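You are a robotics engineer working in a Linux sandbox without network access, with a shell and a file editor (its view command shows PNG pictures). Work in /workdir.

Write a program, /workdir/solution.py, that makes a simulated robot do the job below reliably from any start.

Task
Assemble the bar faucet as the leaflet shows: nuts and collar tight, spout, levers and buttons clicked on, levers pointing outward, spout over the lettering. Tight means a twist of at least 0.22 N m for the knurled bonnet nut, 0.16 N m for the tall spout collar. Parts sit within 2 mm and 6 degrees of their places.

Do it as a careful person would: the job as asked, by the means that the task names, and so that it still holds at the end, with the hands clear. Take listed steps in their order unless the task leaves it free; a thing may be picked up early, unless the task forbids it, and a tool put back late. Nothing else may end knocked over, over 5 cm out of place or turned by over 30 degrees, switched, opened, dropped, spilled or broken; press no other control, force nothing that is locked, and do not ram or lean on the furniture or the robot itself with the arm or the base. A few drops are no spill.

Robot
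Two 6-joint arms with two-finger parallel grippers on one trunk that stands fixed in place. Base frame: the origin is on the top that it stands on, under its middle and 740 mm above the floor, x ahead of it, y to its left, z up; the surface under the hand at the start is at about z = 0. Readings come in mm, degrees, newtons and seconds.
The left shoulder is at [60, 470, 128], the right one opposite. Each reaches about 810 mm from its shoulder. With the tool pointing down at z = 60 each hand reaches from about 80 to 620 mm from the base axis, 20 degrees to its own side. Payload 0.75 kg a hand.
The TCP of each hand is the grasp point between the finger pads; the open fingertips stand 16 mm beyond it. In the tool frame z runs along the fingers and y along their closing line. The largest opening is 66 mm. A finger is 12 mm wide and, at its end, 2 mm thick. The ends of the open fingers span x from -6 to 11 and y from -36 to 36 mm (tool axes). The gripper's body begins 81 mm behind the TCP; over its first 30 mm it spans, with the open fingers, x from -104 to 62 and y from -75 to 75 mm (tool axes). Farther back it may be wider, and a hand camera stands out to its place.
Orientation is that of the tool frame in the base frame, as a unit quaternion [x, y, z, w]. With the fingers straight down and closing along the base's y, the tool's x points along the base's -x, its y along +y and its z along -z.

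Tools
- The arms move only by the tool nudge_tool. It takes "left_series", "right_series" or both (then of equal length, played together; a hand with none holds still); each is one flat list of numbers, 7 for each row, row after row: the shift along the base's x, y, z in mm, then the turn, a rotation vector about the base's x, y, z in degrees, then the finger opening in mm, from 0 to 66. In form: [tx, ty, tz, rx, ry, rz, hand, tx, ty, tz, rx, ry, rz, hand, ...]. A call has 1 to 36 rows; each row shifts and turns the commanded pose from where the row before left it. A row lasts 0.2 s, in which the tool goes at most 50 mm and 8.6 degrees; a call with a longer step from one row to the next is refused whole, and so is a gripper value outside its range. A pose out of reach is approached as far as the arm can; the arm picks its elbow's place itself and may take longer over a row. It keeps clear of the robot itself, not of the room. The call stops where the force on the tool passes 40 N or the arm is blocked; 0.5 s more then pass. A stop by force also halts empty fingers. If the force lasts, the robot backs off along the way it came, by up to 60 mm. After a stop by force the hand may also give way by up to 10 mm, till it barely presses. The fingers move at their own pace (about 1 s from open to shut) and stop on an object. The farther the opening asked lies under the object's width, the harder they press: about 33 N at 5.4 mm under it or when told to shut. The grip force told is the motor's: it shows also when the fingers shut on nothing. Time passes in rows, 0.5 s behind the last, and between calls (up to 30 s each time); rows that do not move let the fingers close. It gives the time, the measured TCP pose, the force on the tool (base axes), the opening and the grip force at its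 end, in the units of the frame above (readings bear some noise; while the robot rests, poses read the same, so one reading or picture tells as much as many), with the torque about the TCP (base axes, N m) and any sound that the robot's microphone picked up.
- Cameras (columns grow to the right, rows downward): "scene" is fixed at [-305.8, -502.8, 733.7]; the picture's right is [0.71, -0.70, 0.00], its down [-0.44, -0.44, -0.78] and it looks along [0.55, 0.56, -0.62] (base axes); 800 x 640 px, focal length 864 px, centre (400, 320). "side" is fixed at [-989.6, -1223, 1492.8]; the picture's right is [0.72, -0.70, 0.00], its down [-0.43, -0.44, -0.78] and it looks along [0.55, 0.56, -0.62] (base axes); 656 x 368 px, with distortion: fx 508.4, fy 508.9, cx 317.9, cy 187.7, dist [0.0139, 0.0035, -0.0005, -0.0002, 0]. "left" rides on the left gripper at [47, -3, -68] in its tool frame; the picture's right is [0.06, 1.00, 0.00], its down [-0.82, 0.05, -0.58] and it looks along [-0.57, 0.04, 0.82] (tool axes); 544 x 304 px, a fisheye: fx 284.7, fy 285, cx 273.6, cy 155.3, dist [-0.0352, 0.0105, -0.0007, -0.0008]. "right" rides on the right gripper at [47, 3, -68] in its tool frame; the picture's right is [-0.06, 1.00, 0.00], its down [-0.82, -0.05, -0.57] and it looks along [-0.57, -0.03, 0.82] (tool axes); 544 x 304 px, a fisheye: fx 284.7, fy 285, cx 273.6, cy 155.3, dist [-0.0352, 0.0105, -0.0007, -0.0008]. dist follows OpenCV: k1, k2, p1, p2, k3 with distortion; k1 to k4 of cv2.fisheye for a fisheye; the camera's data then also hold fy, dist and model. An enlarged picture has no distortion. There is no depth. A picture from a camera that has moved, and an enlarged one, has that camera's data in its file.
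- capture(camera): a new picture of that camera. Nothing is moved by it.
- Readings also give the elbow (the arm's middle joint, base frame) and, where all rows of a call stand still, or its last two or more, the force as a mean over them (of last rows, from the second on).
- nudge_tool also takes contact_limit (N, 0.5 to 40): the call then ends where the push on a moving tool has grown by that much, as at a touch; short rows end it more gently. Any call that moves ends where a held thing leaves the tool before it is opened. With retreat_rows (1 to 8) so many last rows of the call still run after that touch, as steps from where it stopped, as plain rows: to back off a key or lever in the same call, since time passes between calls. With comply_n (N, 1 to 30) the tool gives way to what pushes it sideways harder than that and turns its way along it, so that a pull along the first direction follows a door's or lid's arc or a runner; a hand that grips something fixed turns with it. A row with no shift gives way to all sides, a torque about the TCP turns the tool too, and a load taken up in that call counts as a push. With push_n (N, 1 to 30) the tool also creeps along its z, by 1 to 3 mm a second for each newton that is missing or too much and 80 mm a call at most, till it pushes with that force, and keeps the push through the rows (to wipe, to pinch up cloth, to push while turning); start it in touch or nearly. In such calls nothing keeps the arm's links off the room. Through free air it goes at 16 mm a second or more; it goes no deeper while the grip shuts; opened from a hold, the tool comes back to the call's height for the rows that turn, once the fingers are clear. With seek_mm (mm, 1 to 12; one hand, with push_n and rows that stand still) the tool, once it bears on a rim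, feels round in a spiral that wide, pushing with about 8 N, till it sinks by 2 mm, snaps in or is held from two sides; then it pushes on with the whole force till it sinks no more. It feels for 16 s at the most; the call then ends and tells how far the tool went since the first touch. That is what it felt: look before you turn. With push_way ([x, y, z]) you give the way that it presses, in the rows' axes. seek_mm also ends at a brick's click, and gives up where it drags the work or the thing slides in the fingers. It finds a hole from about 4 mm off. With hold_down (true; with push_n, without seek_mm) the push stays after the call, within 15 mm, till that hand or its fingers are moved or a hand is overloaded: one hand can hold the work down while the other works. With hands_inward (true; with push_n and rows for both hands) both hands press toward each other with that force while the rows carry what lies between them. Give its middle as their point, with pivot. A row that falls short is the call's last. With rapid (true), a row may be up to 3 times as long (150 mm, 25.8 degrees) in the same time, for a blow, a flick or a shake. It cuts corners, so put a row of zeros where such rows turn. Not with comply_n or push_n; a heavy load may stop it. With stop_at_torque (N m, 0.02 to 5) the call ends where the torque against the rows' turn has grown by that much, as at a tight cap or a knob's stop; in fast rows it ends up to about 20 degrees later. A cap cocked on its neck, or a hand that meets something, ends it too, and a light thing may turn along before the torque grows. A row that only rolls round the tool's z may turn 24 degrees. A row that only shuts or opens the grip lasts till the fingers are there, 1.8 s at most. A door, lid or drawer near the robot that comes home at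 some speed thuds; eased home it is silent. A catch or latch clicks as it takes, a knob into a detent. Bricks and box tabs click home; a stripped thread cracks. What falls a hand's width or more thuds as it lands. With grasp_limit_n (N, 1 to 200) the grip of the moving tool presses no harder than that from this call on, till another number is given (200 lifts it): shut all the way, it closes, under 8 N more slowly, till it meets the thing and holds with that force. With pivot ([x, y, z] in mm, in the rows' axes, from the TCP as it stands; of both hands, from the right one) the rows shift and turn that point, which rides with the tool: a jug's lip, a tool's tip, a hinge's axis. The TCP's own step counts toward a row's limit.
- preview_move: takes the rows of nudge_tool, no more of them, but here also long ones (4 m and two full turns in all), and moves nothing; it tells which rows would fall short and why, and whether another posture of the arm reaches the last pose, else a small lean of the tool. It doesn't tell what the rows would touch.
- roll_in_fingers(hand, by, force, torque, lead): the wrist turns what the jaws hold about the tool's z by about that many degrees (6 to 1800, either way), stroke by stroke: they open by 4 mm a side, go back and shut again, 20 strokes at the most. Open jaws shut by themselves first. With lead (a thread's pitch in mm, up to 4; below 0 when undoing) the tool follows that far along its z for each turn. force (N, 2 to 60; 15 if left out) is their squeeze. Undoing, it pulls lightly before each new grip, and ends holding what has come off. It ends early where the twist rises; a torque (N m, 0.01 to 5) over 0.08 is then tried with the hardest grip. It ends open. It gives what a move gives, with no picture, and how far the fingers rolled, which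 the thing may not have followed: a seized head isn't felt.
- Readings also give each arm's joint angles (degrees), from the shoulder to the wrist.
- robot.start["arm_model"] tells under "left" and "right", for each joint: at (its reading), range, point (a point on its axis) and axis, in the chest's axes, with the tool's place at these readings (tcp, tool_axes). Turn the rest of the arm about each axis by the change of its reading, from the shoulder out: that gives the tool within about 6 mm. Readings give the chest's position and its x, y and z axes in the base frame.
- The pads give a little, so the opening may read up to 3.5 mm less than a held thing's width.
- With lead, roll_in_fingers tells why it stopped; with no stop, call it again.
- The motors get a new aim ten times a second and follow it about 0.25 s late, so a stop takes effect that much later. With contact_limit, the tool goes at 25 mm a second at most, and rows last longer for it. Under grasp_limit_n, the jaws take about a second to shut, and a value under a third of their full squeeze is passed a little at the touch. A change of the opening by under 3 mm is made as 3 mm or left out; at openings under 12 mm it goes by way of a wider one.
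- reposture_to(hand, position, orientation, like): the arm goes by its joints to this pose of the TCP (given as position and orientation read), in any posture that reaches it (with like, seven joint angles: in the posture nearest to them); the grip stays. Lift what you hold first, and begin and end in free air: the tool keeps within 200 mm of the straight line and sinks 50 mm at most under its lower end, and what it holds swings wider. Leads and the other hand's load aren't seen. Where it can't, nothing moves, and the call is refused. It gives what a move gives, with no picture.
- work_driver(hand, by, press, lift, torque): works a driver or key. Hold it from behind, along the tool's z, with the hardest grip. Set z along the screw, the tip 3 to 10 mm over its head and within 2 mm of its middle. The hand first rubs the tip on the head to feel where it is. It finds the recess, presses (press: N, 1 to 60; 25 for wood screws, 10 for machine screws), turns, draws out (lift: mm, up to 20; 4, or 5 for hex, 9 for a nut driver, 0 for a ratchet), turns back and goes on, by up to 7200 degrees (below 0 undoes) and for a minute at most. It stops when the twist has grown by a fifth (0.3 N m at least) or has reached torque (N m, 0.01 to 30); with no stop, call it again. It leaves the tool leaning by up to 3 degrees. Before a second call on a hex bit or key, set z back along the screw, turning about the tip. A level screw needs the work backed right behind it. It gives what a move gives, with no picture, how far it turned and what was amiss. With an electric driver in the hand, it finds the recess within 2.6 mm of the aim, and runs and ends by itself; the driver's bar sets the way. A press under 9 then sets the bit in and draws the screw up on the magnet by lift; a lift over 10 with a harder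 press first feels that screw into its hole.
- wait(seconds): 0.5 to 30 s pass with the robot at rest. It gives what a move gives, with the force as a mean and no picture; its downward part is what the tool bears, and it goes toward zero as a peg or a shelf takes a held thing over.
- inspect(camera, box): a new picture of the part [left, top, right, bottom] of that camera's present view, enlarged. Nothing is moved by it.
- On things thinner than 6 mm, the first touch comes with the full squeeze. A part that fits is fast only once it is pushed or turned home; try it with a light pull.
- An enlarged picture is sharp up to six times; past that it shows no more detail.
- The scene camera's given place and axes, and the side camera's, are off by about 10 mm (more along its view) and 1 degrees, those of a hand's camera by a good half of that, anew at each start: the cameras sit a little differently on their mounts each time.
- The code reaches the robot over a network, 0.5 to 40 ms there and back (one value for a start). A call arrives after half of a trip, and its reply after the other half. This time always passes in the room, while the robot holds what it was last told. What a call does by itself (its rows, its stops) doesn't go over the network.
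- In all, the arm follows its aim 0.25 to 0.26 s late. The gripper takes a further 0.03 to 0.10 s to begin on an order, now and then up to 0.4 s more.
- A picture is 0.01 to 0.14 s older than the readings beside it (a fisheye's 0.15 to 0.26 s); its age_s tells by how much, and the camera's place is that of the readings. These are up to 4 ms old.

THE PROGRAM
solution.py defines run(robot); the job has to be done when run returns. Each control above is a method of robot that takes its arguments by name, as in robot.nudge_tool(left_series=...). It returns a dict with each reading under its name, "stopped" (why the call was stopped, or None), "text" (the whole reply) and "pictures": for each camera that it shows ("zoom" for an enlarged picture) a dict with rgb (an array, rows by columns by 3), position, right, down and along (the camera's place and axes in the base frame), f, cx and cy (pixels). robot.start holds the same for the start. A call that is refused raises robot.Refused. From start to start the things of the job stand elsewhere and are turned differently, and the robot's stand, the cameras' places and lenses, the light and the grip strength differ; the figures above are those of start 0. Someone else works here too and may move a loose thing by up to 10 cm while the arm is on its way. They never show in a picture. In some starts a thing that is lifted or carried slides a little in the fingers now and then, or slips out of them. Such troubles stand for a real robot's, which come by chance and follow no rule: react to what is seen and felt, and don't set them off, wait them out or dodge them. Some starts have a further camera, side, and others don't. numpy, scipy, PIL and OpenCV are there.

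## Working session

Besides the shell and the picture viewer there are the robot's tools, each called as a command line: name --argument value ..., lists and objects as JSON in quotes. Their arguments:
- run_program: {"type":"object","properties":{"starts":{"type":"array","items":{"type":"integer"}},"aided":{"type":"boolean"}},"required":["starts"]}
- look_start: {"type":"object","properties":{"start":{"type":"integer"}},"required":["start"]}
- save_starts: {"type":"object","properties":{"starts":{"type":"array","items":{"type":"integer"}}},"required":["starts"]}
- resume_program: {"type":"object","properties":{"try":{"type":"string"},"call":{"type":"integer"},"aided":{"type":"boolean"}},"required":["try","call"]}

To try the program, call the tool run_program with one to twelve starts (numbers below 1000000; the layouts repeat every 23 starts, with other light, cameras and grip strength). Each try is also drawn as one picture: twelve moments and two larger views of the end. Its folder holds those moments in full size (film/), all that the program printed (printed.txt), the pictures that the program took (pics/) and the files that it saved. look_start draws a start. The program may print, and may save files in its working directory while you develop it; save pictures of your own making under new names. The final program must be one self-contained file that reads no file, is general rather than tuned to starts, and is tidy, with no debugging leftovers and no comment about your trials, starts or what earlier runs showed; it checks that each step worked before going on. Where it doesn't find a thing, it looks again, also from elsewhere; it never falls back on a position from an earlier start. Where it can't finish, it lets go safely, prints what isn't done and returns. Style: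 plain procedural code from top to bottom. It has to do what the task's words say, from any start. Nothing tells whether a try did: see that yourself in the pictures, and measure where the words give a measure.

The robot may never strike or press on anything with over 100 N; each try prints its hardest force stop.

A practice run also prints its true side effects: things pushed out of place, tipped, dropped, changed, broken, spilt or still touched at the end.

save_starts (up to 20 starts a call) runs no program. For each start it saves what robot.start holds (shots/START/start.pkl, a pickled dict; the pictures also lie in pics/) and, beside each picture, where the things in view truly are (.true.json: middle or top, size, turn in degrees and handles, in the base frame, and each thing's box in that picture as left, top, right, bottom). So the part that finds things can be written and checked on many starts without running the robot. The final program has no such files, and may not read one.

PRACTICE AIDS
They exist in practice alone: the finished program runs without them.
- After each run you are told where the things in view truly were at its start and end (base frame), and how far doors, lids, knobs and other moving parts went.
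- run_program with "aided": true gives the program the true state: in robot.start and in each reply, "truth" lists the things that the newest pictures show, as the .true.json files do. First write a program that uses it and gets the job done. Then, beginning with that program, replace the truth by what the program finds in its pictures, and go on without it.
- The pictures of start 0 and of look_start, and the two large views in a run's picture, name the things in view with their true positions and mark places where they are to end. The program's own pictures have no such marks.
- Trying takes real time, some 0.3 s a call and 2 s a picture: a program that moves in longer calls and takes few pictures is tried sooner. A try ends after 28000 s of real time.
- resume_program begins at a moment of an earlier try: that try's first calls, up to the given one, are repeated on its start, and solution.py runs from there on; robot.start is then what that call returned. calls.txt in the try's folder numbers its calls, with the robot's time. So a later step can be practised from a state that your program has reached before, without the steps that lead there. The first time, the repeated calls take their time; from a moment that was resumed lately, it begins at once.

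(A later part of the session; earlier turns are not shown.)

```bash
cd /workdir && diff -r /tmp/src_049 src; diff -r /tmp/src_048 /tmp/src_049
```

```text
diff -r /tmp/src_049/45_parts.py src/45_parts.py
38a39,41
> # From as near as the fingers, a button's chamfers show as well.
> HELD_MODELS = {**MODELS, "button": turned_model([(6.8, 5.8), (8, 4.7), (8, -4.7), (6.8, -5.8)],
>                                                 [(8, -4.7, 4.7), (6.8, -5.8, 5.8, 0, False)])}
diff -r /tmp/src_049/70_handle.py src/70_handle.py
66c66
<         found = fit(views, MODELS[part.kind], guess, doubt, tries)
---
>         found = fit(views, HELD_MODELS[part.kind], guess, doubt, tries)
169c169,170
<     need(np.linalg.norm(miss(arm, part.pose @ grip.pose, spec.pinch)) < 5, f"the fingers cannot get at the {part.kind}")
---
>     leeway = 5 + 1.5 * max(times_tried(arm.job, part.pose @ grip.pose) - 1, 0)
>     need(np.linalg.norm(miss(arm, part.pose @ grip.pose, spec.pinch)) < leeway, f"the fingers cannot get at the {part.kind}")
213,214c214,215
< def way_to_rest(part, in_hand):
<     """The rotation in which a part held so can be set down: on one of its ends, or else lying."""
---
> def ways_to_rest(part, in_hand):
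>     """The rotations in which a part held so can be set down, the best first: upright, lying, upside down."""
216,220c217,218
<         return about("x", np.copysign(90, -in_hand[2, 1]))
<     slant = angle_between(in_hand[:3, 2], -UP)
<     if slant < STEEPEST or slant > 160:
<         return np.eye(3) if slant < STEEPEST else DOWN
<     rest = DOWN @ in_hand[:3, :3]
---
>         return [about("x", np.copysign(90, -in_hand[2, 1]))]
>     slant, rest = angle_between(in_hand[:3, 2], -UP), DOWN @ in_hand[:3, :3]
222c220,221
<     return about("y", np.copysign(90, lean) - lean) @ rest
---
>     lying = about("y", np.copysign(90, lean) - lean) @ rest
>     return [way for way, fits in ((np.eye(3), slant < STEEPEST), (lying, 30 < slant < 160), (DOWN, slant > 180 - STEEPEST)) if fits]
231,234c230,232
< def free_place(arm, part, in_hand, taker):
<     """A pose on the bare table where a part held so can be stood upright, or else be laid ready for a better grip,
<     within the reach of the arm that is to take it next; or None."""
<     job, spec, rest = arm.job, KINDS[part.kind], way_to_rest(part, in_hand)
---
> def free_place(arm, part, in_hand, rest, taker):
>     """A pose on the bare table where a part held so can be set down to rest so, ready for the arm that is to take it next; or None."""
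>     job, spec = arm.job, KINDS[part.kind]
280c278
<     return free_place(arm, part, in_hand, nearest_arm(arm.job, apply(arm.job.body, (0, side, 0))))
---
>     return free_place(arm, part, in_hand, ways_to_rest(part, in_hand)[0], nearest_arm(arm.job, apply(arm.job.body, (0, side, 0))))
diff -r /tmp/src_049/90_run.py src/90_run.py
81c81,82
<         place = free_place(arm, part, part.in_hand, arm)
---
>         places = (free_place(arm, part, part.in_hand, rest, arm) for rest in ways_to_rest(part, part.in_hand))
>         place = next((found for found in places if found is not None), None)
diff -r /tmp/src_048/10_geometry.py /tmp/src_049/10_geometry.py
55a56,59
> def slant_of(frame):
>     return angle_between(frame[:3, 2], UP)
> 
> 
diff -r /tmp/src_048/65_survey.py /tmp/src_049/65_survey.py
173c173
<     return abs(angle_between(frame[:3, 2], UP) - KINDS[kind_name].rests[0]) > 60
---
>     return abs(slant_of(frame) - KINDS[kind_name].rests[0]) > 60
diff -r /tmp/src_048/80_mount.py /tmp/src_049/80_mount.py
8a9,10
> # The slant from which a button counts as cocked in its hollow.
> COCKED = 12
295c297
<     need(spot.presses < 3, f"the {spot.kind} does not click")
---
>     need(spot.presses < 6, f"the {spot.kind} does not click")
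347c349
<     """Whether a part is seen to sit on its spot; a cocked button that the fingers cannot set straight is left to the press."""
---
>     """Whether a part is seen to sit on its spot; a cocked button is by turns gripped anew and left to the press."""
350,351c352,354
<     shift, tilt = seen[:3, 3] - spot.seat[:3, 3], 5 if spot.kind != "button" else 12 if spot.retaken < 2 else 45
<     return np.hypot(*shift[:2]) < 2.5 and abs(shift[2]) < 4 and angle_between(seen[:3, 2], UP) < tilt
---
>     shift = seen[:3, 3] - spot.seat[:3, 3]
>     most = 5 if spot.kind != "button" else COCKED if spot.retaken < 2 + spot.presses // 3 else 50
>     return np.hypot(*shift[:2]) < 2.5 and abs(shift[2]) < 4 and slant_of(seen) < most
diff -r /tmp/src_048/90_run.py /tmp/src_049/90_run.py
53c53
<         elif spot.kind == "button" and spot.presses > 1:
---
>         elif spot.kind == "button" and spot.presses > 1 and slant_of(seen) < COCKED:
```

```bash
cd /workdir && grep -n "STEEPEST" solution.py | head; grep -n "times_tried" solution.py; sed -n 205,290p src/70_handle.py; sed -n 60,140p src/90_run.py
```

```text
1354:STEEPEST = 58
1491:        if steepness < STEEPEST and (own.query(apply(grip, HAND_BALLS[:, :3]))[0] > HAND_BALLS[:, 3] + 8).all():
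1493:            cost += 0.015 * shift ** 2 + 40 * (abs(pitch) > STEEPEST) + (20 - spare)
1571:    return [way for way, fits in ((np.eye(3), slant < STEEPEST), (lying, 30 < slant < 160), (DOWN, slant > 180 - STEEPEST)) if fits]
1576:    slant, cost = (STEEPEST, 55) if frame[2, 2] > -0.5 else (135, 140)
1474:def times_tried(job, goal):
1496:            cost += 30 * times_tried(arm.job, frame @ grip)
1519:    leeway = 5 + 1.5 * max(times_tried(arm.job, part.pose @ grip.pose) - 1, 0)
    else:
        rise(arm, 60)


def fingertips(in_hand):
    """The corners of the fingertips in the axes of a part that is held so."""
    return apply(inverse(in_hand), FINGERTIP + [[-5, 0, 0], [5, 0, 0]])


def ways_to_rest(part, in_hand):
    """The rotations in which a part held so can be set down, the best first: upright, lying, upside down."""
    if part.kind == "spout":
        return [about("x", np.copysign(90, -in_hand[2, 1]))]
    slant, rest = angle_between(in_hand[:3, 2], -UP), DOWN @ in_hand[:3, :3]
    lean = np.degrees(np.arctan2(rest[0, 2], rest[2, 2]))
    lying = about("y", np.copysign(90, lean) - lean) @ rest
    return [way for way, fits in ((np.eye(3), slant < STEEPEST), (lying, 30 < slant < 160), (DOWN, slant > 180 - STEEPEST)) if fits]


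def can_be_righted(arm, part, frame):
    """Whether a part that lies so is upright, or has an easy grip with which it can be turned a quarter turn toward that."""
    slant, cost = (STEEPEST, 55) if frame[2, 2] > -0.5 else (135, 140)
    return frame[2, 2] == 1 or any(grip.slant < slant and grip.cost < cost for grip in grips(arm, part, frame))


def free_place(arm, part, in_hand, rest, taker):
    """A pose on the bare table where a part held so can be set down to rest so, ready for the arm that is to take it next; or None."""
    job, spec = arm.job, KINDS[part.kind]
    tree, height = obstacles(job, but=part), ((spec.middle - SKINS[part.kind]) @ rest[2]).max()
    if height > spec.reach:
        return None
    height = np.clip(((spec.middle - fingertips(in_hand)) @ rest[2]).max() + 2.5, height, height + 3)
    places = np.array([(x, y, height) for x in range(110, 460, 15) for y in range(-300, 301, 15)], float)
    room = tree.query(places)[0] - spec.reach
    for step in ring(spec.reach + 15, 0, count=8)[:, :3]:
        room -= 100 * (floor_at(job, places + step) > 0)
    span = np.max([np.hypot(*(places - other.pivots[0])[:, :2].T) for other in (arm, taker)], 0)
    merit = np.minimum(room, 55) - 0.5 * np.maximum(span - 500, 0) - 0.03 * np.linalg.norm(places - job.body[:3, 3], axis=1)
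    for middle in places[np.argsort(-merit)[:60:4]]:
        for cost, yaw in ways_down(arm, tree, pose(middle, rest), ANY_WAY[::2], part, in_hand @ pose(spec.middle), 30)[:8]:
            place = pose(middle, about("z", yaw) @ rest) @ inverse(pose(spec.middle))
            skin = apply(place, SKINS[part.kind])
            if cost < 30 and tree.query(skin)[0].min() > 15 and not floor_at(job, skin).any() and can_be_righted(taker, part, place):
                return place
    return None


def set_down(arm, place):
    part, over = arm.held, 65 if arm.held.kind == "spout" else 28
    travel(arm, raised(place @ inverse(part.in_hand), over))
    sight_held(arm)
    lower(arm, raised(place @ inverse(part.in_hand), over - 18), part.in_hand[:3, 3], 1.5)
    lower(arm, raised(place @ inverse(part.in_hand), -0.5), part.in_hand[:3, 3], 4)
    part.pose = pose((*apply(tool_pose(arm), part.in_hand[:3, 3])[:2], place[2, 3]), place[:3, :3])
    let_go(arm)
    arm.job.loose.append(part)


def release_height(spot, in_hand):
    """Where a part that is held so is let go on its spot: higher where the fingertips would meet the rim."""
    return max(spot.release, spot.rim - fingertips(in_hand)[:, 2].min())


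def mounting_way(arm, spot, part, in_hand):
    """The cost and the yaw of mounting a part that is held so."""
    tree, height = obstacles(arm.job, but=part, port=spot.y), release_height(spot, in_hand)
    return ways_down(arm, tree, arm.job.body @ pose((0, spot.y, height)), spot.yaws, part, in_hand, spot.entry - height + 22)[0]


def handover_place(arm, part, in_hand, spot):
    """Where to set a part down so that the arm that is to mount it can grip it anew; or None.
    That is the arm nearest to its spot, or for a lying spout the arm of the side that it turns up."""
    side = np.copysign(200, -in_hand[2, 1]) if part.kind == "spout" else spot.y
    return free_place(arm, part, in_hand, ways_to_rest(part, in_hand)[0], nearest_arm(arm.job, apply(arm.job.body, (0, side, 0))))


def plan_for(part, spot, arms):
    """An arm and a grip with which the part can be mounted, or else also a place to stand it for a better grip; or None."""
    options = sorted(((grip, arm) for arm in arms for grip in grips(arm, part, part.pose)), key=lambda option: option[0].cost)
    direct = [Record(cost=grip.cost + mounting_way(arm, spot, part, inverse(grip.pose))[0], arm=arm, grip=grip, place=None)
              for grip, arm in [option for option in options if option[0].slant <= KINDS[part.kind].slant][:14]]
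    direct = min((plan for plan in direct if plan.cost < np.inf), key=lambda plan: plan.cost, default=None)
    if direct and (direct.cost < 90 or part.kind == "spout"):
        return direct
    for rank, (grip, arm) in enumerate(options):
        if sum(better.slant == grip.slant for better, _ in options[:rank]) < 4:
def free_hand(arm):
    """Take a hand up and out of the work; only a loose part comes along."""
    if arm.held and arm.held.fitted:
        arm.held = None
    if tool_pose(arm)[2, 3] > 200:
        return
    if arm.held:
        rise(arm, 60)
    else:
        if arm.opening < arm.width - 3:
            set_fingers(arm, arm.width + 13)
        draw_back(arm, 55)


def put_away(arm):
    """Set down what a hand holds: where it was picked up, or else on the bare table."""
    part, place = arm.held, arm.held.home
    make_way_for(arm)
    sight_held(arm)
    cost = np.inf if place is None else ways_down(arm, obstacles(arm.job), place, [0], part, part.in_hand, 30)[0][0]
    if place is None or part.kind != "spout" and cost == np.inf:
        places = (free_place(arm, part, part.in_hand, rest, arm) for rest in ways_to_rest(part, part.in_hand))
        place = next((found for found in places if found is not None), None)
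    need(place is not None or part.home is not None, f"there is no room to set down the {part.kind}")
    set_down(arm, part.home if place is None else place)


def recover(job, spot):
    """After a mishap: free the hands, find the tap body again and set down what is held, but for the spout."""
    if job.dropped_at is not None and spot.seat is not None:
        spot.on |= np.hypot(*(job.dropped_at - apply(job.body, spot.seat[:3, 3]))[:2]) < 20
    job.dropped_at = None
    for arm in job.arms:
        free_hand(arm)
    regain_body(min(job.arms, key=lambda arm: (arm.held is not None, np.linalg.norm(tool_pose(arm)[:3, 3] - job.body[:3, 3]))))
    for arm in job.arms:
        if arm.held and arm.held.kind != "spout":
            put_away(arm)


def finish(job):
    """Leave both hands empty, open and clear of the work."""
    for arm in job.arms:
        free_hand(arm)
        if arm.held:
            put_away(arm)
        park(arm)
        set_fingers(arm, WIDE_OPEN)


def succeeds(tries, action, *arguments):
    """Try an action up to so many times; tells whether it went through."""
    for _ in range(tries):
        try:
            action(*arguments)
            return True
        except Exception as trouble:
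            print(f"Trouble: {trouble}")
    return False


def assemble(job):
    """Take the leaflet's steps in their order, as far as they succeed."""
    for spot in job.steps:
        for _ in range(ATTEMPTS):
            spot.done = succeeds(1, carry_out, job, spot)
            if spot.done:
                break
            succeeds(3, recover, job, spot)
        if not spot.done:
            return


def run(robot):
    job = Record(robot=robot, steps=leaflet_steps(), body=body_at(290, 0, 0), wall=NEAREST_WALL, loose=[], slabs=[], fixtures=[],
                 tried_grips=[], lost_at=None, dropped_at=None, clicked=False, surveys=0)
    job.arms = [make_arm(job, side) for side in ("left", "right")]
    if succeeds(2, set_up, job):
        assemble(job)
    succeeds(3, finish, job)
    undone = [spot.name for spot in job.steps if not spot.done]
```

run_program --starts '[364,365,366,367,368,369,370,371,372,373,374,375]'

```text
start 364: the program ran to its end; ended at 1679 s after 1083 calls; force stops 0; side effects: none; picture: runs/050_start364/film.png
truly, at the start (base frame, mm): brass tap body middle [314.0, 14.0, 36.0], turned -89.0 degrees; chrome deck cover middle [291.0, 216.0, 18.0], turned -27.0 degrees; seat seal middle [115.0, 162.0, 5.0], turned -151.0 degrees; seat seal middle [277.0, 312.0, 15.0], turned -76.0 degrees; seat seal middle [158.0, 70.0, 5.0], turned -94.0 degrees; valve cartridge middle [323.0, 312.0, 33.0], turned -89.0 degrees; valve cartridge middle [407.0, 437.0, 10.0], turned -158.0 degrees; knurled bonnet nut middle [401.0, -388.0, 17.0], turned -174.0 degrees; knurled bonnet nut middle [194.0, -119.0, 20.0], turned -77.0 degrees; tall spout collar middle [204.0, -388.0, 18.0], turned -47.0 degrees; red banded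 lever middle [310.0, -202.0, 24.0], turned -90.0 degrees; blue banded lever middle [432.0, 98.0, 14.0], turned 74.0 degrees; index button middle [430.0, -165.0, 16.0], turned -90.0 degrees; index button middle [430.0, -225.0, 16.0], turned -90.0 degrees; gooseneck spout middle [375.0, -310.0, 100.0], turned -90.0 degrees; valve parts board middle [334.0, 267.0, 5.0], turned -89.0 degrees
truly, at the end (base frame, mm): brass tap body middle [309.0, 18.0, 36.0], turned -88.0 degrees; chrome deck cover middle [309.0, 18.0, 44.0], turned -88.0 degrees; seat seal middle [311.0, -33.0, 51.0], turned 37.0 degrees; seat seal middle [310.0, 18.0, 51.0], turned -70.0 degrees; valve cartridge middle [311.0, -33.0, 80.0], turned -125.0 degrees; knurled bonnet nut middle [311.0, -33.0, 70.0], turned -127.0 degrees; knurled bonnet nut middle [307.0, 68.0, 70.0], turned -115.0 degrees; tall spout collar middle [309.0, 18.0, 76.0], turned 86.0 degrees; red banded lever middle [306.0, 93.0, 101.0], turned -87.0 degrees; blue banded lever middle [313.0, -58.0, 101.0], turned -87.0 degrees; index button middle [307.0, 68.0, 116.0], turned -43.0 degrees; index button middle [311.0, -33.0, 116.0], turned -57.0 degrees; gooseneck spout middle [268.0, 17.0, 146.0], turned -89.0 degrees; valve parts board middle [334.0, 267.0, 5.0], turned -89.0 degrees; spout parts board middle [334.0, -240.0, 27.0], turned -90.0 degrees
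Trouble: the cartridge is no longer there
Trouble: the cartridge is no longer there
The faucet is assembled.

start 365: the program ran to its end; ended at 1419 s after 947 calls; force stops 0; side effects: none; picture: runs/050_start365/film.png
truly, at the start (base frame, mm): brass tap body middle [311.0, 17.0, 36.0], turned -88.0 degrees; chrome deck cover middle [396.0, 200.0, 18.0], turned -12.0 degrees; seat seal middle [262.0, 421.0, 5.0], turned 64.0 degrees; seat seal middle [69.0, 254.0, 5.0], turned -118.0 degrees; seat seal middle [469.0, 83.0, 5.0], turned -161.0 degrees; valve cartridge middle [325.0, 305.0, 33.0], turned -90.0 degrees; valve cartridge middle [211.0, 8.0, 23.0], turned -11.0 degrees; knurled bonnet nut middle [166.0, 145.0, 16.0], turned 150.0 degrees; knurled bonnet nut middle [167.0, -273.0, 16.0], turned 23.0 degrees; tall spout collar middle [442.0, -96.0, 18.0], turned 126.0 degrees; red banded lever middle [310.0, -202.0, 24.0], turned -90.0 degrees; blue banded lever middle [337.0, -393.0, 14.0], turned -88.0 degrees; index button middle [430.0, -165.0, 16.0], turned -90.0 degrees; index button middle [430.0, -225.0, 16.0], turned -90.0 degrees; gooseneck spout middle [375.0, -310.0, 100.0], turned -90.0 degrees; spout parts board middle [335.0, -240.0, 27.0], turned -90.0 degrees
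truly, at the end (base frame, mm): brass tap body middle [309.0, 15.0, 36.0], turned -89.0 degrees; chrome deck cover middle [309.0, 15.0, 44.0], turned -89.0 degrees; valve cartridge middle [308.0, 66.0, 80.0], turned -119.0 degrees; valve cartridge middle [310.0, -36.0, 80.0], turned 34.0 degrees; knurled bonnet nut middle [308.0, 65.0, 70.0], turned 162.0 degrees; knurled bonnet nut middle [310.0, -36.0, 70.0], turned 13.0 degrees; tall spout collar middle [309.0, 15.0, 76.0], turned -102.0 degrees; red banded lever middle [307.0, 90.0, 101.0], turned -88.0 degrees; blue banded lever middle [310.0, -61.0, 101.0], turned -89.0 degrees; index button middle [308.0, 65.0, 116.0], turned -44.0 degrees; index button middle [310.0, -36.0, 116.0], turned -60.0 degrees; gooseneck spout middle [267.0, 13.0, 146.0], turned -88.0 degrees; spout parts board middle [335.0, -240.0, 27.0], turned -90.0 degrees; valve parts board middle [335.0, 260.0, 5.0], turned -90.0 degrees
Trouble: the nut is no longer there
The faucet is assembled.

start 366: the program ran to its end; ended at 1487 s after 1007 calls; force stops 1, the hardest at 40 N; side effects: none; picture: runs/050_start366/film.png
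truly, at the start (base frame, mm): brass tap body middle [335.0, -1.0, 36.0], turned -92.0 degrees; chrome deck cover middle [431.0, 254.0, 18.0], turned -95.0 degrees; seat seal middle [145.0, 85.0, 5.0], turned -49.0 degrees; seat seal middle [278.0, 158.0, 15.0], turned 6.0 degrees; seat seal middle [456.0, 77.0, 5.0], turned 125.0 degrees; valve cartridge middle [345.0, 307.0, 33.0], turned -95.0 degrees; valve cartridge middle [183.0, 265.0, 23.0], turned 49.0 degrees; knurled bonnet nut middle [471.0, -118.0, 21.0], turned -71.0 degrees; knurled bonnet nut middle [384.0, -193.0, 26.0], turned 10.0 degrees; tall spout collar middle [257.0, -404.0, 18.0], turned -17.0 degrees; red banded lever middle [310.0, -202.0, 24.0], turned -90.0 degrees; blue banded lever middle [172.0, -156.0, 14.0], turned -50.0 degrees; index button middle [430.0, -165.0, 16.0], turned -90.0 degrees; index button middle [430.0, -225.0, 16.0], turned -90.0 degrees; gooseneck spout middle [375.0, -310.0, 100.0], turned -90.0 degrees; valve parts board middle [351.0, 261.0, 5.0], turned -95.0 degrees
truly, at the end (base frame, mm): brass tap body middle [330.0, -5.0, 36.0], turned -93.0 degrees; chrome deck cover middle [331.0, -5.0, 44.0], turned -93.0 degrees; seat seal middle [328.0, -56.0, 51.0], turned -62.0 degrees; seat seal middle [333.0, 46.0, 51.0], turned 7.0 degrees; valve cartridge middle [327.0, -56.0, 80.0], turned 30.0 degrees; knurled bonnet nut middle [333.0, 45.0, 70.0], turned -71.0 degrees; knurled bonnet nut middle [328.0, -56.0, 70.0], turned 26.0 degrees; tall spout collar middle [330.0, -5.0, 76.0], turned -86.0 degrees; red banded lever middle [334.0, 70.0, 101.0], turned -92.0 degrees; blue banded lever middle [327.0, -81.0, 101.0], turned -92.0 degrees; index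 button middle [333.0, 45.0, 116.0], turned -48.0 degrees; index button middle [328.0, -56.0, 116.0], turned -63.0 degrees; gooseneck spout middle [289.0, -3.0, 146.0], turned -93.0 degrees; spout parts board middle [335.0, -240.0, 27.0], turned -90.0 degrees; valve parts board middle [351.0, 261.0, 5.0], turned -95.0 degrees; cracker pack middle [280.0, -637.0, 11.0], turned -88.0 degrees
Trouble: the collar slipped out of the fingers
The faucet is assembled.

start 367: the program ran to its end; ended at 1599 s after 1072 calls; force stops 0; side effects: none; picture: runs/050_start367/film.png
truly, at the start (base frame, mm): brass tap body middle [321.0, 14.0, 36.0], turned -87.0 degrees; chrome deck cover middle [488.0, 290.0, 17.0], turned -5.0 degrees; seat seal middle [200.0, -74.0, 5.0], turned -121.0 degrees; seat seal middle [400.0, 193.0, 15.0], turned -145.0 degrees; seat seal middle [339.0, 199.0, 15.0], turned 132.0 degrees; valve cartridge middle [337.0, 310.0, 33.0], turned -85.0 degrees; valve cartridge middle [181.0, 155.0, 23.0], turned -113.0 degrees; knurled bonnet nut middle [304.0, -383.0, 16.0], turned 39.0 degrees; knurled bonnet nut middle [480.0, -294.0, 16.0], turned 180.0 degrees; tall spout collar middle [448.0, -55.0, 18.0], turned 54.0 degrees; red banded lever middle [310.0, -202.0, 24.0], turned -90.0 degrees; blue banded lever middle [386.0, -390.0, 10.0], turned -26.0 degrees; index button middle [430.0, -165.0, 16.0], turned -90.0 degrees; index button middle [430.0, -225.0, 16.0], turned -90.0 degrees; gooseneck spout middle [375.0, -310.0, 100.0], turned -90.0 degrees; valve parts board middle [352.0, 266.0, 5.0], turned -85.0 degrees
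truly, at the end (base frame, mm): brass tap body middle [313.0, 19.0, 36.0], turned -86.0 degrees; chrome deck cover middle [312.0, 20.0, 44.0], turned -86.0 degrees; seat seal middle [313.0, 19.0, 51.0], turned -102.0 degrees; seat seal middle [317.0, -31.0, 51.0], turned 3.0 degrees; seat seal middle [310.0, 70.0, 51.0], turned 124.0 degrees; valve cartridge middle [309.0, 70.0, 80.0], turned -110.0 degrees; valve cartridge middle [316.0, -31.0, 80.0], turned -124.0 degrees; knurled bonnet nut middle [317.0, -32.0, 70.0], turned 151.0 degrees; knurled bonnet nut middle [309.0, 70.0, 70.0], turned 95.0 degrees; tall spout collar middle [313.0, 19.0, 76.0], turned 46.0 degrees; red banded lever middle [307.0, 94.0, 101.0], turned -85.0 degrees; blue banded lever middle [318.0, -56.0, 101.0], turned -86.0 degrees; index button middle [309.0, 70.0, 116.0], turned -41.0 degrees; index button middle [317.0, -32.0, 116.0], turned -54.0 degrees; gooseneck spout middle [272.0, 15.0, 146.0], turned -85.0 degrees; valve parts board middle [352.0, 266.0, 5.0], turned -85.0 degrees
Trouble: the seal is no longer there
The faucet is assembled.

start 368: the program ran to its end; ended at 1558 s after 1044 calls; force stops 0; side effects: none; picture: runs/050_start368/film.png
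truly, at the start (base frame, mm): brass tap body middle [248.0, 7.0, 36.0], turned -88.0 degrees; chrome deck cover middle [385.0, 316.0, 18.0], turned 154.0 degrees; seat seal middle [196.0, 168.0, 15.0], turned 162.0 degrees; seat seal middle [324.0, 412.0, 5.0], turned 70.0 degrees; seat seal middle [429.0, 202.0, 5.0], turned 35.0 degrees; valve cartridge middle [263.0, 320.0, 33.0], turned -92.0 degrees; valve cartridge middle [151.0, -26.0, 23.0], turned 173.0 degrees; knurled bonnet nut middle [394.0, 91.0, 16.0], turned -113.0 degrees; knurled bonnet nut middle [290.0, -369.0, 21.0], turned 11.0 degrees; tall spout collar middle [325.0, -207.0, 28.0], turned 54.0 degrees; red banded lever middle [260.0, -202.0, 24.0], turned -90.0 degrees; blue banded lever middle [193.0, -230.0, 24.0], turned -5.0 degrees; index button middle [380.0, -165.0, 16.0], turned -90.0 degrees; index button middle [380.0, -225.0, 16.0], turned -90.0 degrees; gooseneck spout middle [325.0, -310.0, 100.0], turned -90.0 degrees; spout parts board middle [285.0, -240.0, 27.0], turned -90.0 degrees
truly, at the end (base frame, mm): brass tap body middle [245.0, 10.0, 36.0], turned -88.0 degrees; chrome deck cover middle [245.0, 10.0, 44.0], turned 92.0 degrees; seat seal middle [243.0, 60.0, 51.0], turned 155.0 degrees; seat seal middle [247.0, -41.0, 51.0], turned 3.0 degrees; seat seal middle [246.0, 9.0, 51.0], turned -65.0 degrees; valve cartridge middle [247.0, -41.0, 80.0], turned -140.0 degrees; knurled bonnet nut middle [243.0, 60.0, 70.0], turned -168.0 degrees; knurled bonnet nut middle [247.0, -41.0, 70.0], turned 137.0 degrees; tall spout collar middle [245.0, 10.0, 76.0], turned 62.0 degrees; red banded lever middle [242.0, 85.0, 101.0], turned -88.0 degrees; blue banded lever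 middle [248.0, -66.0, 101.0], turned -87.0 degrees; index button middle [243.0, 60.0, 116.0], turned 154.0 degrees; index button middle [247.0, -41.0, 116.0], turned -57.0 degrees; gooseneck spout middle [204.0, 8.0, 146.0], turned -87.0 degrees; valve parts board middle [272.0, 274.0, 5.0], turned -92.0 degrees; spout parts board middle [285.0, -240.0, 27.0], turned -90.0 degrees
Trouble: the nut is no longer there
The faucet is assembled.

start 369: the program ran to its end; ended at 1520 s after 1020 calls; force stops 0; side effects: none; picture: runs/050_start369/film.png
truly, at the start (base frame, mm): brass tap body middle [330.0, -1.0, 36.0], turned -88.0 degrees; chrome deck cover middle [370.0, 246.0, 18.0], turned 180.0 degrees; seat seal middle [206.0, 30.0, 5.0], turned 147.0 degrees; seat seal middle [163.0, 113.0, 5.0], turned -106.0 degrees; seat seal middle [219.0, 141.0, 10.0], turned 35.0 degrees; valve cartridge middle [320.0, 307.0, 33.0], turned -88.0 degrees; valve cartridge middle [197.0, 231.0, 23.0], turned 9.0 degrees; knurled bonnet nut middle [172.0, -284.0, 16.0], turned 8.0 degrees; knurled bonnet nut middle [479.0, -336.0, 16.0], turned 156.0 degrees; tall spout collar middle [211.0, -47.0, 18.0], turned 13.0 degrees; red banded lever middle [310.0, -202.0, 24.0], turned -90.0 degrees; blue banded lever middle [163.0, -136.0, 14.0], turned -160.0 degrees; index button middle [430.0, -165.0, 16.0], turned -90.0 degrees; index button middle [430.0, -225.0, 16.0], turned -90.0 degrees; gooseneck spout middle [375.0, -310.0, 100.0], turned -90.0 degrees; valve parts board middle [332.0, 263.0, 5.0], turned -88.0 degrees
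truly, at the end (base frame, mm): brass tap body middle [329.0, -2.0, 36.0], turned -88.0 degrees; chrome deck cover middle [328.0, -2.0, 44.0], turned 92.0 degrees; seat seal middle [328.0, -2.0, 51.0], turned 140.0 degrees; seat seal middle [330.0, -53.0, 51.0], turned -67.0 degrees; seat seal middle [327.0, 49.0, 51.0], turned 152.0 degrees; valve cartridge middle [331.0, -53.0, 80.0], turned -135.0 degrees; valve cartridge middle [327.0, 49.0, 80.0], turned 11.0 degrees; knurled bonnet nut middle [327.0, 49.0, 70.0], turned -19.0 degrees; knurled bonnet nut middle [330.0, -53.0, 70.0], turned -169.0 degrees; tall spout collar middle [329.0, -2.0, 76.0], turned 98.0 degrees; red banded lever middle [326.0, 73.0, 101.0], turned -88.0 degrees; blue banded lever middle [331.0, -78.0, 101.0], turned -88.0 degrees; index button middle [327.0, 49.0, 116.0], turned -42.0 degrees; index button middle [330.0, -53.0, 116.0], turned -62.0 degrees; gooseneck spout middle [287.0, -3.0, 146.0], turned -89.0 degrees; valve parts board middle [332.0, 263.0, 5.0], turned -88.0 degrees
Trouble: the cartridge is no longer there
The faucet is assembled.

start 370: the program ran to its end; ended at 1369 s after 915 calls; force stops 0; side effects: none; picture: runs/050_start370/film.png
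truly, at the start (base frame, mm): brass tap body middle [275.0, -40.0, 36.0], turned -90.0 degrees; chrome deck cover middle [112.0, 312.0, 8.0], turned -114.0 degrees; seat seal middle [173.0, 56.0, 5.0], turned -58.0 degrees; seat seal middle [366.0, 9.0, 5.0], turned -154.0 degrees; seat seal middle [205.0, 381.0, 5.0], turned -103.0 degrees; valve cartridge middle [275.0, 255.0, 33.0], turned -90.0 degrees; valve cartridge middle [365.0, 79.0, 23.0], turned 113.0 degrees; knurled bonnet nut middle [409.0, -87.0, 16.0], turned -84.0 degrees; knurled bonnet nut middle [230.0, -431.0, 16.0], turned -109.0 degrees; tall spout collar middle [66.0, -298.0, 18.0], turned -33.0 degrees; red banded lever middle [260.0, -252.0, 24.0], turned -90.0 degrees; blue banded lever middle [97.0, -197.0, 14.0], turned -142.0 degrees; index button middle [380.0, -215.0, 16.0], turned -90.0 degrees; index button middle [380.0, -275.0, 16.0], turned -90.0 degrees; gooseneck spout middle [325.0, -360.0, 100.0], turned -90.0 degrees; valve parts board middle [285.0, 210.0, 5.0], turned -90.0 degrees
truly, at the end (base frame, mm): brass tap body middle [273.0, -42.0, 36.0], turned -90.0 degrees; chrome deck cover middle [273.0, -42.0, 44.0], turned 90.0 degrees; seat seal middle [273.0, 9.0, 51.0], turned -102.0 degrees; valve cartridge middle [273.0, 9.0, 80.0], turned -105.0 degrees; valve cartridge middle [273.0, -93.0, 80.0], turned 52.0 degrees; knurled bonnet nut middle [274.0, 9.0, 70.0], turned -96.0 degrees; knurled bonnet nut middle [273.0, -93.0, 70.0], turned 13.0 degrees; tall spout collar middle [273.0, -42.0, 76.0], turned 68.0 degrees; red banded lever middle [274.0, 33.0, 101.0], turned -90.0 degrees; blue banded lever middle [273.0, -118.0, 101.0], turned -90.0 degrees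; index button middle [274.0, 9.0, 116.0], turned -75.0 degrees; index button middle [273.0, -93.0, 116.0], turned -61.0 degrees; gooseneck spout middle [232.0, -41.0, 146.0], turned -91.0 degrees; spout parts board middle [285.0, -290.0, 27.0], turned -90.0 degrees; valve parts board middle [285.0, 210.0, 5.0], turned -90.0 degrees; leaflet middle [559.0, -33.0, 133.0], turned -91.0 degrees
The faucet is assembled.

start 371: the program ran to its end; ended at 1594 s after 1066 calls; force stops 0; side effects: none; picture: runs/050_start371/film.png
truly, at the start (base frame, mm): brass tap body middle [307.0, 2.0, 36.0], turned -90.0 degrees; chrome deck cover middle [476.0, 299.0, 17.0], turned -165.0 degrees; seat seal middle [319.0, 453.0, 5.0], turned -104.0 degrees; seat seal middle [336.0, 125.0, 5.0], turned -64.0 degrees; seat seal middle [174.0, 137.0, 5.0], turned -140.0 degrees; valve cartridge middle [335.0, 301.0, 33.0], turned -88.0 degrees; valve cartridge middle [189.0, 183.0, 23.0], turned 129.0 degrees; knurled bonnet nut middle [253.0, -408.0, 16.0], turned 57.0 degrees; knurled bonnet nut middle [517.0, -249.0, 16.0], turned 47.0 degrees; tall spout collar middle [172.0, -251.0, 18.0], turned -53.0 degrees; red banded lever middle [310.0, -202.0, 24.0], turned -90.0 degrees; blue banded lever middle [166.0, -366.0, 14.0], turned -148.0 degrees; index button middle [430.0, -165.0, 16.0], turned -90.0 degrees; index button middle [430.0, -225.0, 16.0], turned -90.0 degrees; gooseneck spout middle [375.0, -310.0, 100.0], turned -90.0 degrees; valve parts board middle [347.0, 256.0, 5.0], turned -88.0 degrees
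truly, at the end (base frame, mm): brass tap body middle [304.0, 1.0, 36.0], turned -89.0 degrees; chrome deck cover middle [305.0, 2.0, 44.0], turned -89.0 degrees; seat seal middle [304.0, -49.0, 51.0], turned 151.0 degrees; seat seal middle [304.0, 2.0, 51.0], turned -104.0 degrees; valve cartridge middle [303.0, 53.0, 80.0], turned -117.0 degrees; valve cartridge middle [304.0, -50.0, 80.0], turned 84.0 degrees; knurled bonnet nut middle [305.0, -49.0, 70.0], turned 107.0 degrees; knurled bonnet nut middle [303.0, 52.0, 70.0], turned 65.0 degrees; tall spout collar middle [304.0, 1.0, 76.0], turned -87.0 degrees; red banded lever middle [303.0, 77.0, 101.0], turned -89.0 degrees; blue banded lever middle [305.0, -74.0, 101.0], turned -89.0 degrees; index button middle [303.0, 52.0, 116.0], turned -44.0 degrees; index button middle [305.0, -49.0, 116.0], turned -74.0 degrees; gooseneck spout middle [263.0, 1.0, 146.0], turned -89.0 degrees; valve parts board middle [347.0, 256.0, 5.0], turned -88.0 degrees; spout parts board middle [335.0, -240.0, 27.0], turned -90.0 degrees
Trouble: the lever is no longer there
The faucet is assembled.

start 372: the program ran to its end; ended at 956 s after 660 calls; force stops 0; side effects: none; picture: runs/050_start372/film.png
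truly, at the start (base frame, mm): brass tap body middle [321.0, 9.0, 36.0], turned -92.0 degrees; chrome deck cover middle [490.0, 291.0, 15.0], turned -21.0 degrees; seat seal middle [176.0, 429.0, 5.0], turned 40.0 degrees; seat seal middle [212.0, 1.0, 5.0], turned 53.0 degrees; seat seal middle [278.0, 378.0, 9.0], turned -145.0 degrees; valve cartridge middle [325.0, 305.0, 33.0], turned -90.0 degrees; valve cartridge middle [398.0, 154.0, 33.0], turned 80.0 degrees; knurled bonnet nut middle [329.0, -371.0, 16.0], turned 30.0 degrees; knurled bonnet nut middle [213.0, -68.0, 16.0], turned -81.0 degrees; tall spout collar middle [232.0, -382.0, 18.0], turned -175.0 degrees; red banded lever middle [310.0, -202.0, 24.0], turned -90.0 degrees; blue banded lever middle [452.0, 47.0, 14.0], turned -118.0 degrees; index button middle [430.0, -165.0, 16.0], turned -90.0 degrees; index button middle [430.0, -225.0, 16.0], turned -90.0 degrees; gooseneck spout middle [375.0, -310.0, 100.0], turned -90.0 degrees; spout parts board middle [335.0, -240.0, 27.0], turned -90.0 degrees
truly, at the end (base frame, mm): brass tap body middle [321.0, 9.0, 36.0], turned -92.0 degrees; chrome deck cover middle [321.0, 10.0, 44.0], turned -92.0 degrees; seat seal middle [176.0, 429.0, 5.0], turned 40.0 degrees; seat seal middle [324.0, 60.0, 51.0], turned 98.0 degrees; seat seal middle [278.0, 378.0, 9.0], turned -145.0 degrees; valve cartridge middle [325.0, 305.0, 33.0], turned -90.0 degrees; valve cartridge middle [398.0, 154.0, 33.0], turned 80.0 degrees; knurled bonnet nut middle [329.0, -371.0, 16.0], turned 30.0 degrees; knurled bonnet nut middle [213.0, -68.0, 16.0], turned -81.0 degrees; tall spout collar middle [232.0, -382.0, 18.0], turned -175.0 degrees; red banded lever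 middle [310.0, -202.0, 24.0], turned -90.0 degrees; blue banded lever middle [452.0, 47.0, 14.0], turned -118.0 degrees; index button middle [430.0, -165.0, 16.0], turned -90.0 degrees; index button middle [430.0, -225.0, 16.0], turned -90.0 degrees; gooseneck spout middle [375.0, -310.0, 100.0], turned -90.0 degrees; valve parts board middle [335.0, 260.0, 5.0], turned -90.0 degrees
Trouble: the fingers cannot get at the seal
Trouble: the fingers cannot get at the seal
Trouble: the fingers cannot get at the seal
Trouble: the fingers cannot get at the seal
Trouble: the fingers cannot get at the seal
Trouble: the fingers cannot get at the seal
Trouble: the fingers cannot get at the seal
Trouble: the fingers cannot get at the seal
Trouble: the fingers cannot get at the seal
Trouble: the fingers cannot get at the seal
Trouble: the fingers cannot get at the seal
Trouble: the fingers cannot get at the seal
Not done: the seal at the middle port, the seal at the cold port, the cartridge at the hot port, the cartridge at the cold port, the nut at the hot port, the nut at the cold port, the collar at the middle port, the red lever at the hot port, the blue lever at the cold port, the red button at the hot port, the blue button at the cold port, the spout at the middle port.

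start 373: the program ran to its end; ended at 1368 s after 900 calls; force stops 0; side effects: none; picture: runs/050_start373/film.png
truly, at the start (base frame, mm): brass tap body middle [289.0, -30.0, 36.0], turned -94.0 degrees; chrome deck cover middle [408.0, 286.0, 18.0], turned 12.0 degrees; seat seal middle [39.0, 163.0, 5.0], turned -63.0 degrees; seat seal middle [363.0, 205.0, 15.0], turned -74.0 degrees; seat seal middle [96.0, 144.0, 5.0], turned -64.0 degrees; valve cartridge middle [281.0, 260.0, 33.0], turned -89.0 degrees; valve cartridge middle [133.0, 319.0, 23.0], turned -15.0 degrees; knurled bonnet nut middle [173.0, -247.0, 26.0], turned -48.0 degrees; knurled bonnet nut middle [141.0, -186.0, 21.0], turned 172.0 degrees; tall spout collar middle [458.0, -302.0, 18.0], turned 89.0 degrees; red banded lever middle [260.0, -252.0, 24.0], turned -90.0 degrees; blue banded lever middle [460.0, -380.0, 14.0], turned -32.0 degrees; index button middle [380.0, -215.0, 16.0], turned -90.0 degrees; index button middle [380.0, -275.0, 16.0], turned -90.0 degrees; gooseneck spout middle [325.0, -360.0, 100.0], turned -90.0 degrees; valve parts board middle [292.0, 215.0, 5.0], turned -89.0 degrees
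truly, at the end (base frame, mm): brass tap body middle [287.0, -31.0, 36.0], turned -94.0 degrees; chrome deck cover middle [288.0, -32.0, 44.0], turned -94.0 degrees; seat seal middle [284.0, -82.0, 51.0], turned -110.0 degrees; seat seal middle [291.0, 19.0, 51.0], turned -94.0 degrees; seat seal middle [288.0, -31.0, 51.0], turned -39.0 degrees; valve cartridge middle [291.0, 19.0, 80.0], turned -107.0 degrees; valve cartridge middle [284.0, -82.0, 80.0], turned 101.0 degrees; knurled bonnet nut middle [284.0, -82.0, 70.0], turned -78.0 degrees; knurled bonnet nut middle [291.0, 19.0, 70.0], turned 35.0 degrees; tall spout collar middle [287.0, -31.0, 76.0], turned -89.0 degrees; red banded lever middle [292.0, 44.0, 101.0], turned -93.0 degrees; blue banded lever middle [282.0, -107.0, 101.0], turned -94.0 degrees; index button middle [291.0, 19.0, 116.0], turned -63.0 degrees; index button middle [284.0, -82.0, 116.0], turned -41.0 degrees; gooseneck spout middle [247.0, -26.0, 146.0], turned -97.0 degrees; spout parts board middle [285.0, -290.0, 27.0], turned -90.0 degrees
The faucet is assembled.

start 374: the program ran to its end; ended at 1458 s after 956 calls; force stops 0; side effects: none; picture: runs/050_start374/film.png
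truly, at the start (base frame, mm): brass tap body middle [302.0, -44.0, 36.0], turned -88.0 degrees; chrome deck cover middle [416.0, 236.0, 17.0], turned -158.0 degrees; seat seal middle [197.0, 168.0, 15.0], turned 180.0 degrees; seat seal middle [133.0, 218.0, 5.0], turned -170.0 degrees; seat seal middle [408.0, -96.0, 5.0], turned -15.0 degrees; valve cartridge middle [275.0, 255.0, 33.0], turned -90.0 degrees; valve cartridge middle [139.0, 164.0, 23.0], turned -161.0 degrees; knurled bonnet nut middle [125.0, -296.0, 16.0], turned 160.0 degrees; knurled bonnet nut middle [326.0, -427.0, 16.0], turned -153.0 degrees; tall spout collar middle [176.0, -154.0, 18.0], turned 121.0 degrees; red banded lever middle [260.0, -252.0, 24.0], turned -90.0 degrees; blue banded lever middle [455.0, -392.0, 14.0], turned -42.0 degrees; index button middle [380.0, -215.0, 16.0], turned -90.0 degrees; index button middle [380.0, -275.0, 16.0], turned -90.0 degrees; gooseneck spout middle [325.0, -360.0, 100.0], turned -90.0 degrees; leaflet middle [551.0, -65.0, 133.0], turned -89.0 degrees
truly, at the end (base frame, mm): brass tap body middle [300.0, -44.0, 36.0], turned -88.0 degrees; chrome deck cover middle [300.0, -45.0, 44.0], turned 92.0 degrees; seat seal middle [298.0, 6.0, 51.0], turned 167.0 degrees; seat seal middle [303.0, -95.0, 51.0], turned 176.0 degrees; valve cartridge middle [299.0, 6.0, 80.0], turned -102.0 degrees; valve cartridge middle [302.0, -95.0, 80.0], turned -173.0 degrees; knurled bonnet nut middle [298.0, 7.0, 70.0], turned 164.0 degrees; knurled bonnet nut middle [302.0, -95.0, 70.0], turned -13.0 degrees; tall spout collar middle [300.0, -44.0, 76.0], turned -97.0 degrees; red banded lever middle [297.0, 31.0, 101.0], turned -88.0 degrees; blue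 banded lever middle [303.0, -120.0, 101.0], turned -88.0 degrees; index button middle [298.0, 7.0, 116.0], turned -57.0 degrees; index button middle [302.0, -95.0, 116.0], turned -57.0 degrees; gooseneck spout middle [259.0, -46.0, 146.0], turned -88.0 degrees; valve parts board middle [285.0, 210.0, 5.0], turned -90.0 degrees; spout parts board middle [285.0, -290.0, 27.0], turned -90.0 degrees
The faucet is assembled.

start 375: the program ran to its end; ended at 1446 s after 957 calls; force stops 0; side effects: none; picture: runs/050_start375/film.png
truly, at the start (base frame, mm): brass tap body middle [261.0, -42.0, 36.0], turned -92.0 degrees; chrome deck cover middle [370.0, 276.0, 18.0], turned 98.0 degrees; seat seal middle [141.0, 46.0, 5.0], turned 112.0 degrees; seat seal middle [434.0, -41.0, 5.0], turned 103.0 degrees; seat seal middle [105.0, 144.0, 5.0], turned 26.0 degrees; valve cartridge middle [299.0, 275.0, 33.0], turned -94.0 degrees; valve cartridge middle [256.0, 295.0, 33.0], turned -11.0 degrees; knurled bonnet nut middle [255.0, 131.0, 26.0], turned 147.0 degrees; knurled bonnet nut middle [417.0, -142.0, 16.0], turned 106.0 degrees; tall spout collar middle [231.0, -457.0, 18.0], turned -47.0 degrees; red banded lever middle [260.0, -252.0, 24.0], turned -90.0 degrees; blue banded lever middle [98.0, -310.0, 14.0], turned -136.0 degrees; index button middle [380.0, -215.0, 16.0], turned -90.0 degrees; index button middle [380.0, -275.0, 16.0], turned -90.0 degrees; gooseneck spout middle [325.0, -360.0, 100.0], turned -90.0 degrees; spout parts board middle [285.0, -290.0, 27.0], turned -90.0 degrees
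truly, at the end (base frame, mm): brass tap body middle [259.0, -42.0, 36.0], turned -92.0 degrees; chrome deck cover middle [259.0, -41.0, 44.0], turned 88.0 degrees; seat seal middle [260.0, -42.0, 51.0], turned 89.0 degrees; seat seal middle [257.0, -93.0, 51.0], turned 33.0 degrees; seat seal middle [261.0, 9.0, 51.0], turned 59.0 degrees; valve cartridge middle [258.0, -92.0, 80.0], turned -98.0 degrees; valve cartridge middle [261.0, 10.0, 80.0], turned -27.0 degrees; knurled bonnet nut middle [261.0, 9.0, 70.0], turned 132.0 degrees; knurled bonnet nut middle [258.0, -92.0, 70.0], turned 111.0 degrees; tall spout collar middle [259.0, -42.0, 76.0], turned 80.0 degrees; red banded lever middle [262.0, 34.0, 101.0], turned -92.0 degrees; blue banded lever middle [257.0, -117.0, 101.0], turned -91.0 degrees; index button middle [261.0, 9.0, 116.0], turned -62.0 degrees; index button middle [258.0, -92.0, 116.0], turned -63.0 degrees; gooseneck spout middle [218.0, -40.0, 146.0], turned -92.0 degrees; spout parts board middle [285.0, -290.0, 27.0], turned -90.0 degrees
Trouble: the cartridge is no longer there
The faucet is assembled.
```

```bash
cd /workdir && cp solution.py dev/final_050.py && ls runs/050_start372 runs/050_start372/film; ls runs/050_start372/pics | wc -l; sed -n 1,400p runs/050_start372/calls.txt | cut -c1-170 | sed -n 150,260p
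```

```text
runs/050_start372:
calls.txt
film
film.png
pics
printed.txt
solution.py

runs/050_start372/film:
00_0s.png
01_39s.png
02_80s.png
03_109s.png
04_153s.png
05_221s.png
06_321s.png
07_451s.png
08_620s.png
09_734s.png
10_861s.png
11_956s.png
446
150 198.7 s inspect
151 199.5 s inspect
152 200.2 s inspect
153 202.8 s nudge_tool
154 202.8 s capture
155 202.9 s inspect
156 204.1 s inspect
157 205.2 s inspect
158 206.5 s inspect
159 207.6 s inspect
160 210.2 s nudge_tool
161 210.3 s capture
162 210.3 s inspect
163 211.7 s inspect
164 214.6 s nudge_tool
165 214.6 s capture
166 214.7 s inspect
167 220.3 s nudge_tool
168 220.3 s inspect
169 221.4 s capture
170 221.5 s inspect
171 222.5 s inspect
172 229.4 s nudge_tool
173 229.4 s inspect
174 233.5 s nudge_tool
175 233.5 s inspect
176 234.9 s nudge_tool
177 236.1 s nudge_tool
178 237.0 s nudge_tool
179 237.0 s inspect
180 238.4 s nudge_tool
181 239.3 s nudge_tool
182 240.3 s nudge_tool
183 242.1 s nudge_tool
184 244.0 s nudge_tool
185 244.0 s inspect
186 250.4 s nudge_tool
187 250.4 s inspect
188 252.3 s nudge_tool
189 252.3 s inspect
190 253.7 s nudge_tool
191 254.6 s nudge_tool
192 254.6 s inspect
193 254.9 s inspect
194 255.9 s nudge_tool
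195 257.1 s nudge_tool
196 258.2 s nudge_tool
197 259.3 s nudge_tool
198 260.4 s nudge_tool
199 261.6 s nudge_tool
200 262.7 s nudge_tool
201 263.8 s nudge_tool
202 266.1 s nudge_tool
203 269.3 s nudge_tool
204 269.4 s inspect
205 269.4 s inspect
206 275.1 s nudge_tool
207 275.1 s inspect
208 276.1 s capture
209 276.1 s inspect
210 277.3 s inspect
211 285.0 s nudge_tool
212 285.0 s inspect
213 286.6 s nudge_tool
214 287.8 s nudge_tool
215 287.8 s inspect
216 289.0 s nudge_tool
217 289.9 s nudge_tool
218 292.4 s nudge_tool
219 294.4 s nudge_tool
220 294.4 s inspect
221 298.0 s nudge_tool
222 298.0 s inspect
223 298.1 s inspect
224 299.6 s nudge_tool
225 300.6 s nudge_tool
226 300.6 s inspect
227 301.7 s nudge_tool
228 302.6 s nudge_tool
229 303.5 s nudge_tool
230 304.4 s nudge_tool
231 305.4 s nudge_tool
232 306.3 s nudge_tool
233 307.2 s nudge_tool
234 308.3 s nudge_tool
235 310.6 s nudge_tool
236 310.7 s inspect
237 310.8 s inspect
238 321.0 s nudge_tool
239 323.7 s nudge_tool
240 323.7 s inspect
241 325.0 s capture
242 333.1 s nudge_tool
243 336.0 s nudge_tool
244 336.0 s inspect
245 343.2 s nudge_tool
246 343.2 s inspect
247 344.0 s nudge_tool
248 344.7 s nudge_tool
249 345.5 s nudge_tool
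250 346.2 s nudge_tool
251 346.9 s nudge_tool
252 347.6 s nudge_tool
253 349.1 s nudge_tool
254 350.1 s nudge_tool
255 350.8 s nudge_tool
256 351.7 s nudge_tool
257 351.7 s inspect
258 352.5 s nudge_tool
259 353.2 s nudge_tool
260 354.0 s nudge_tool
```

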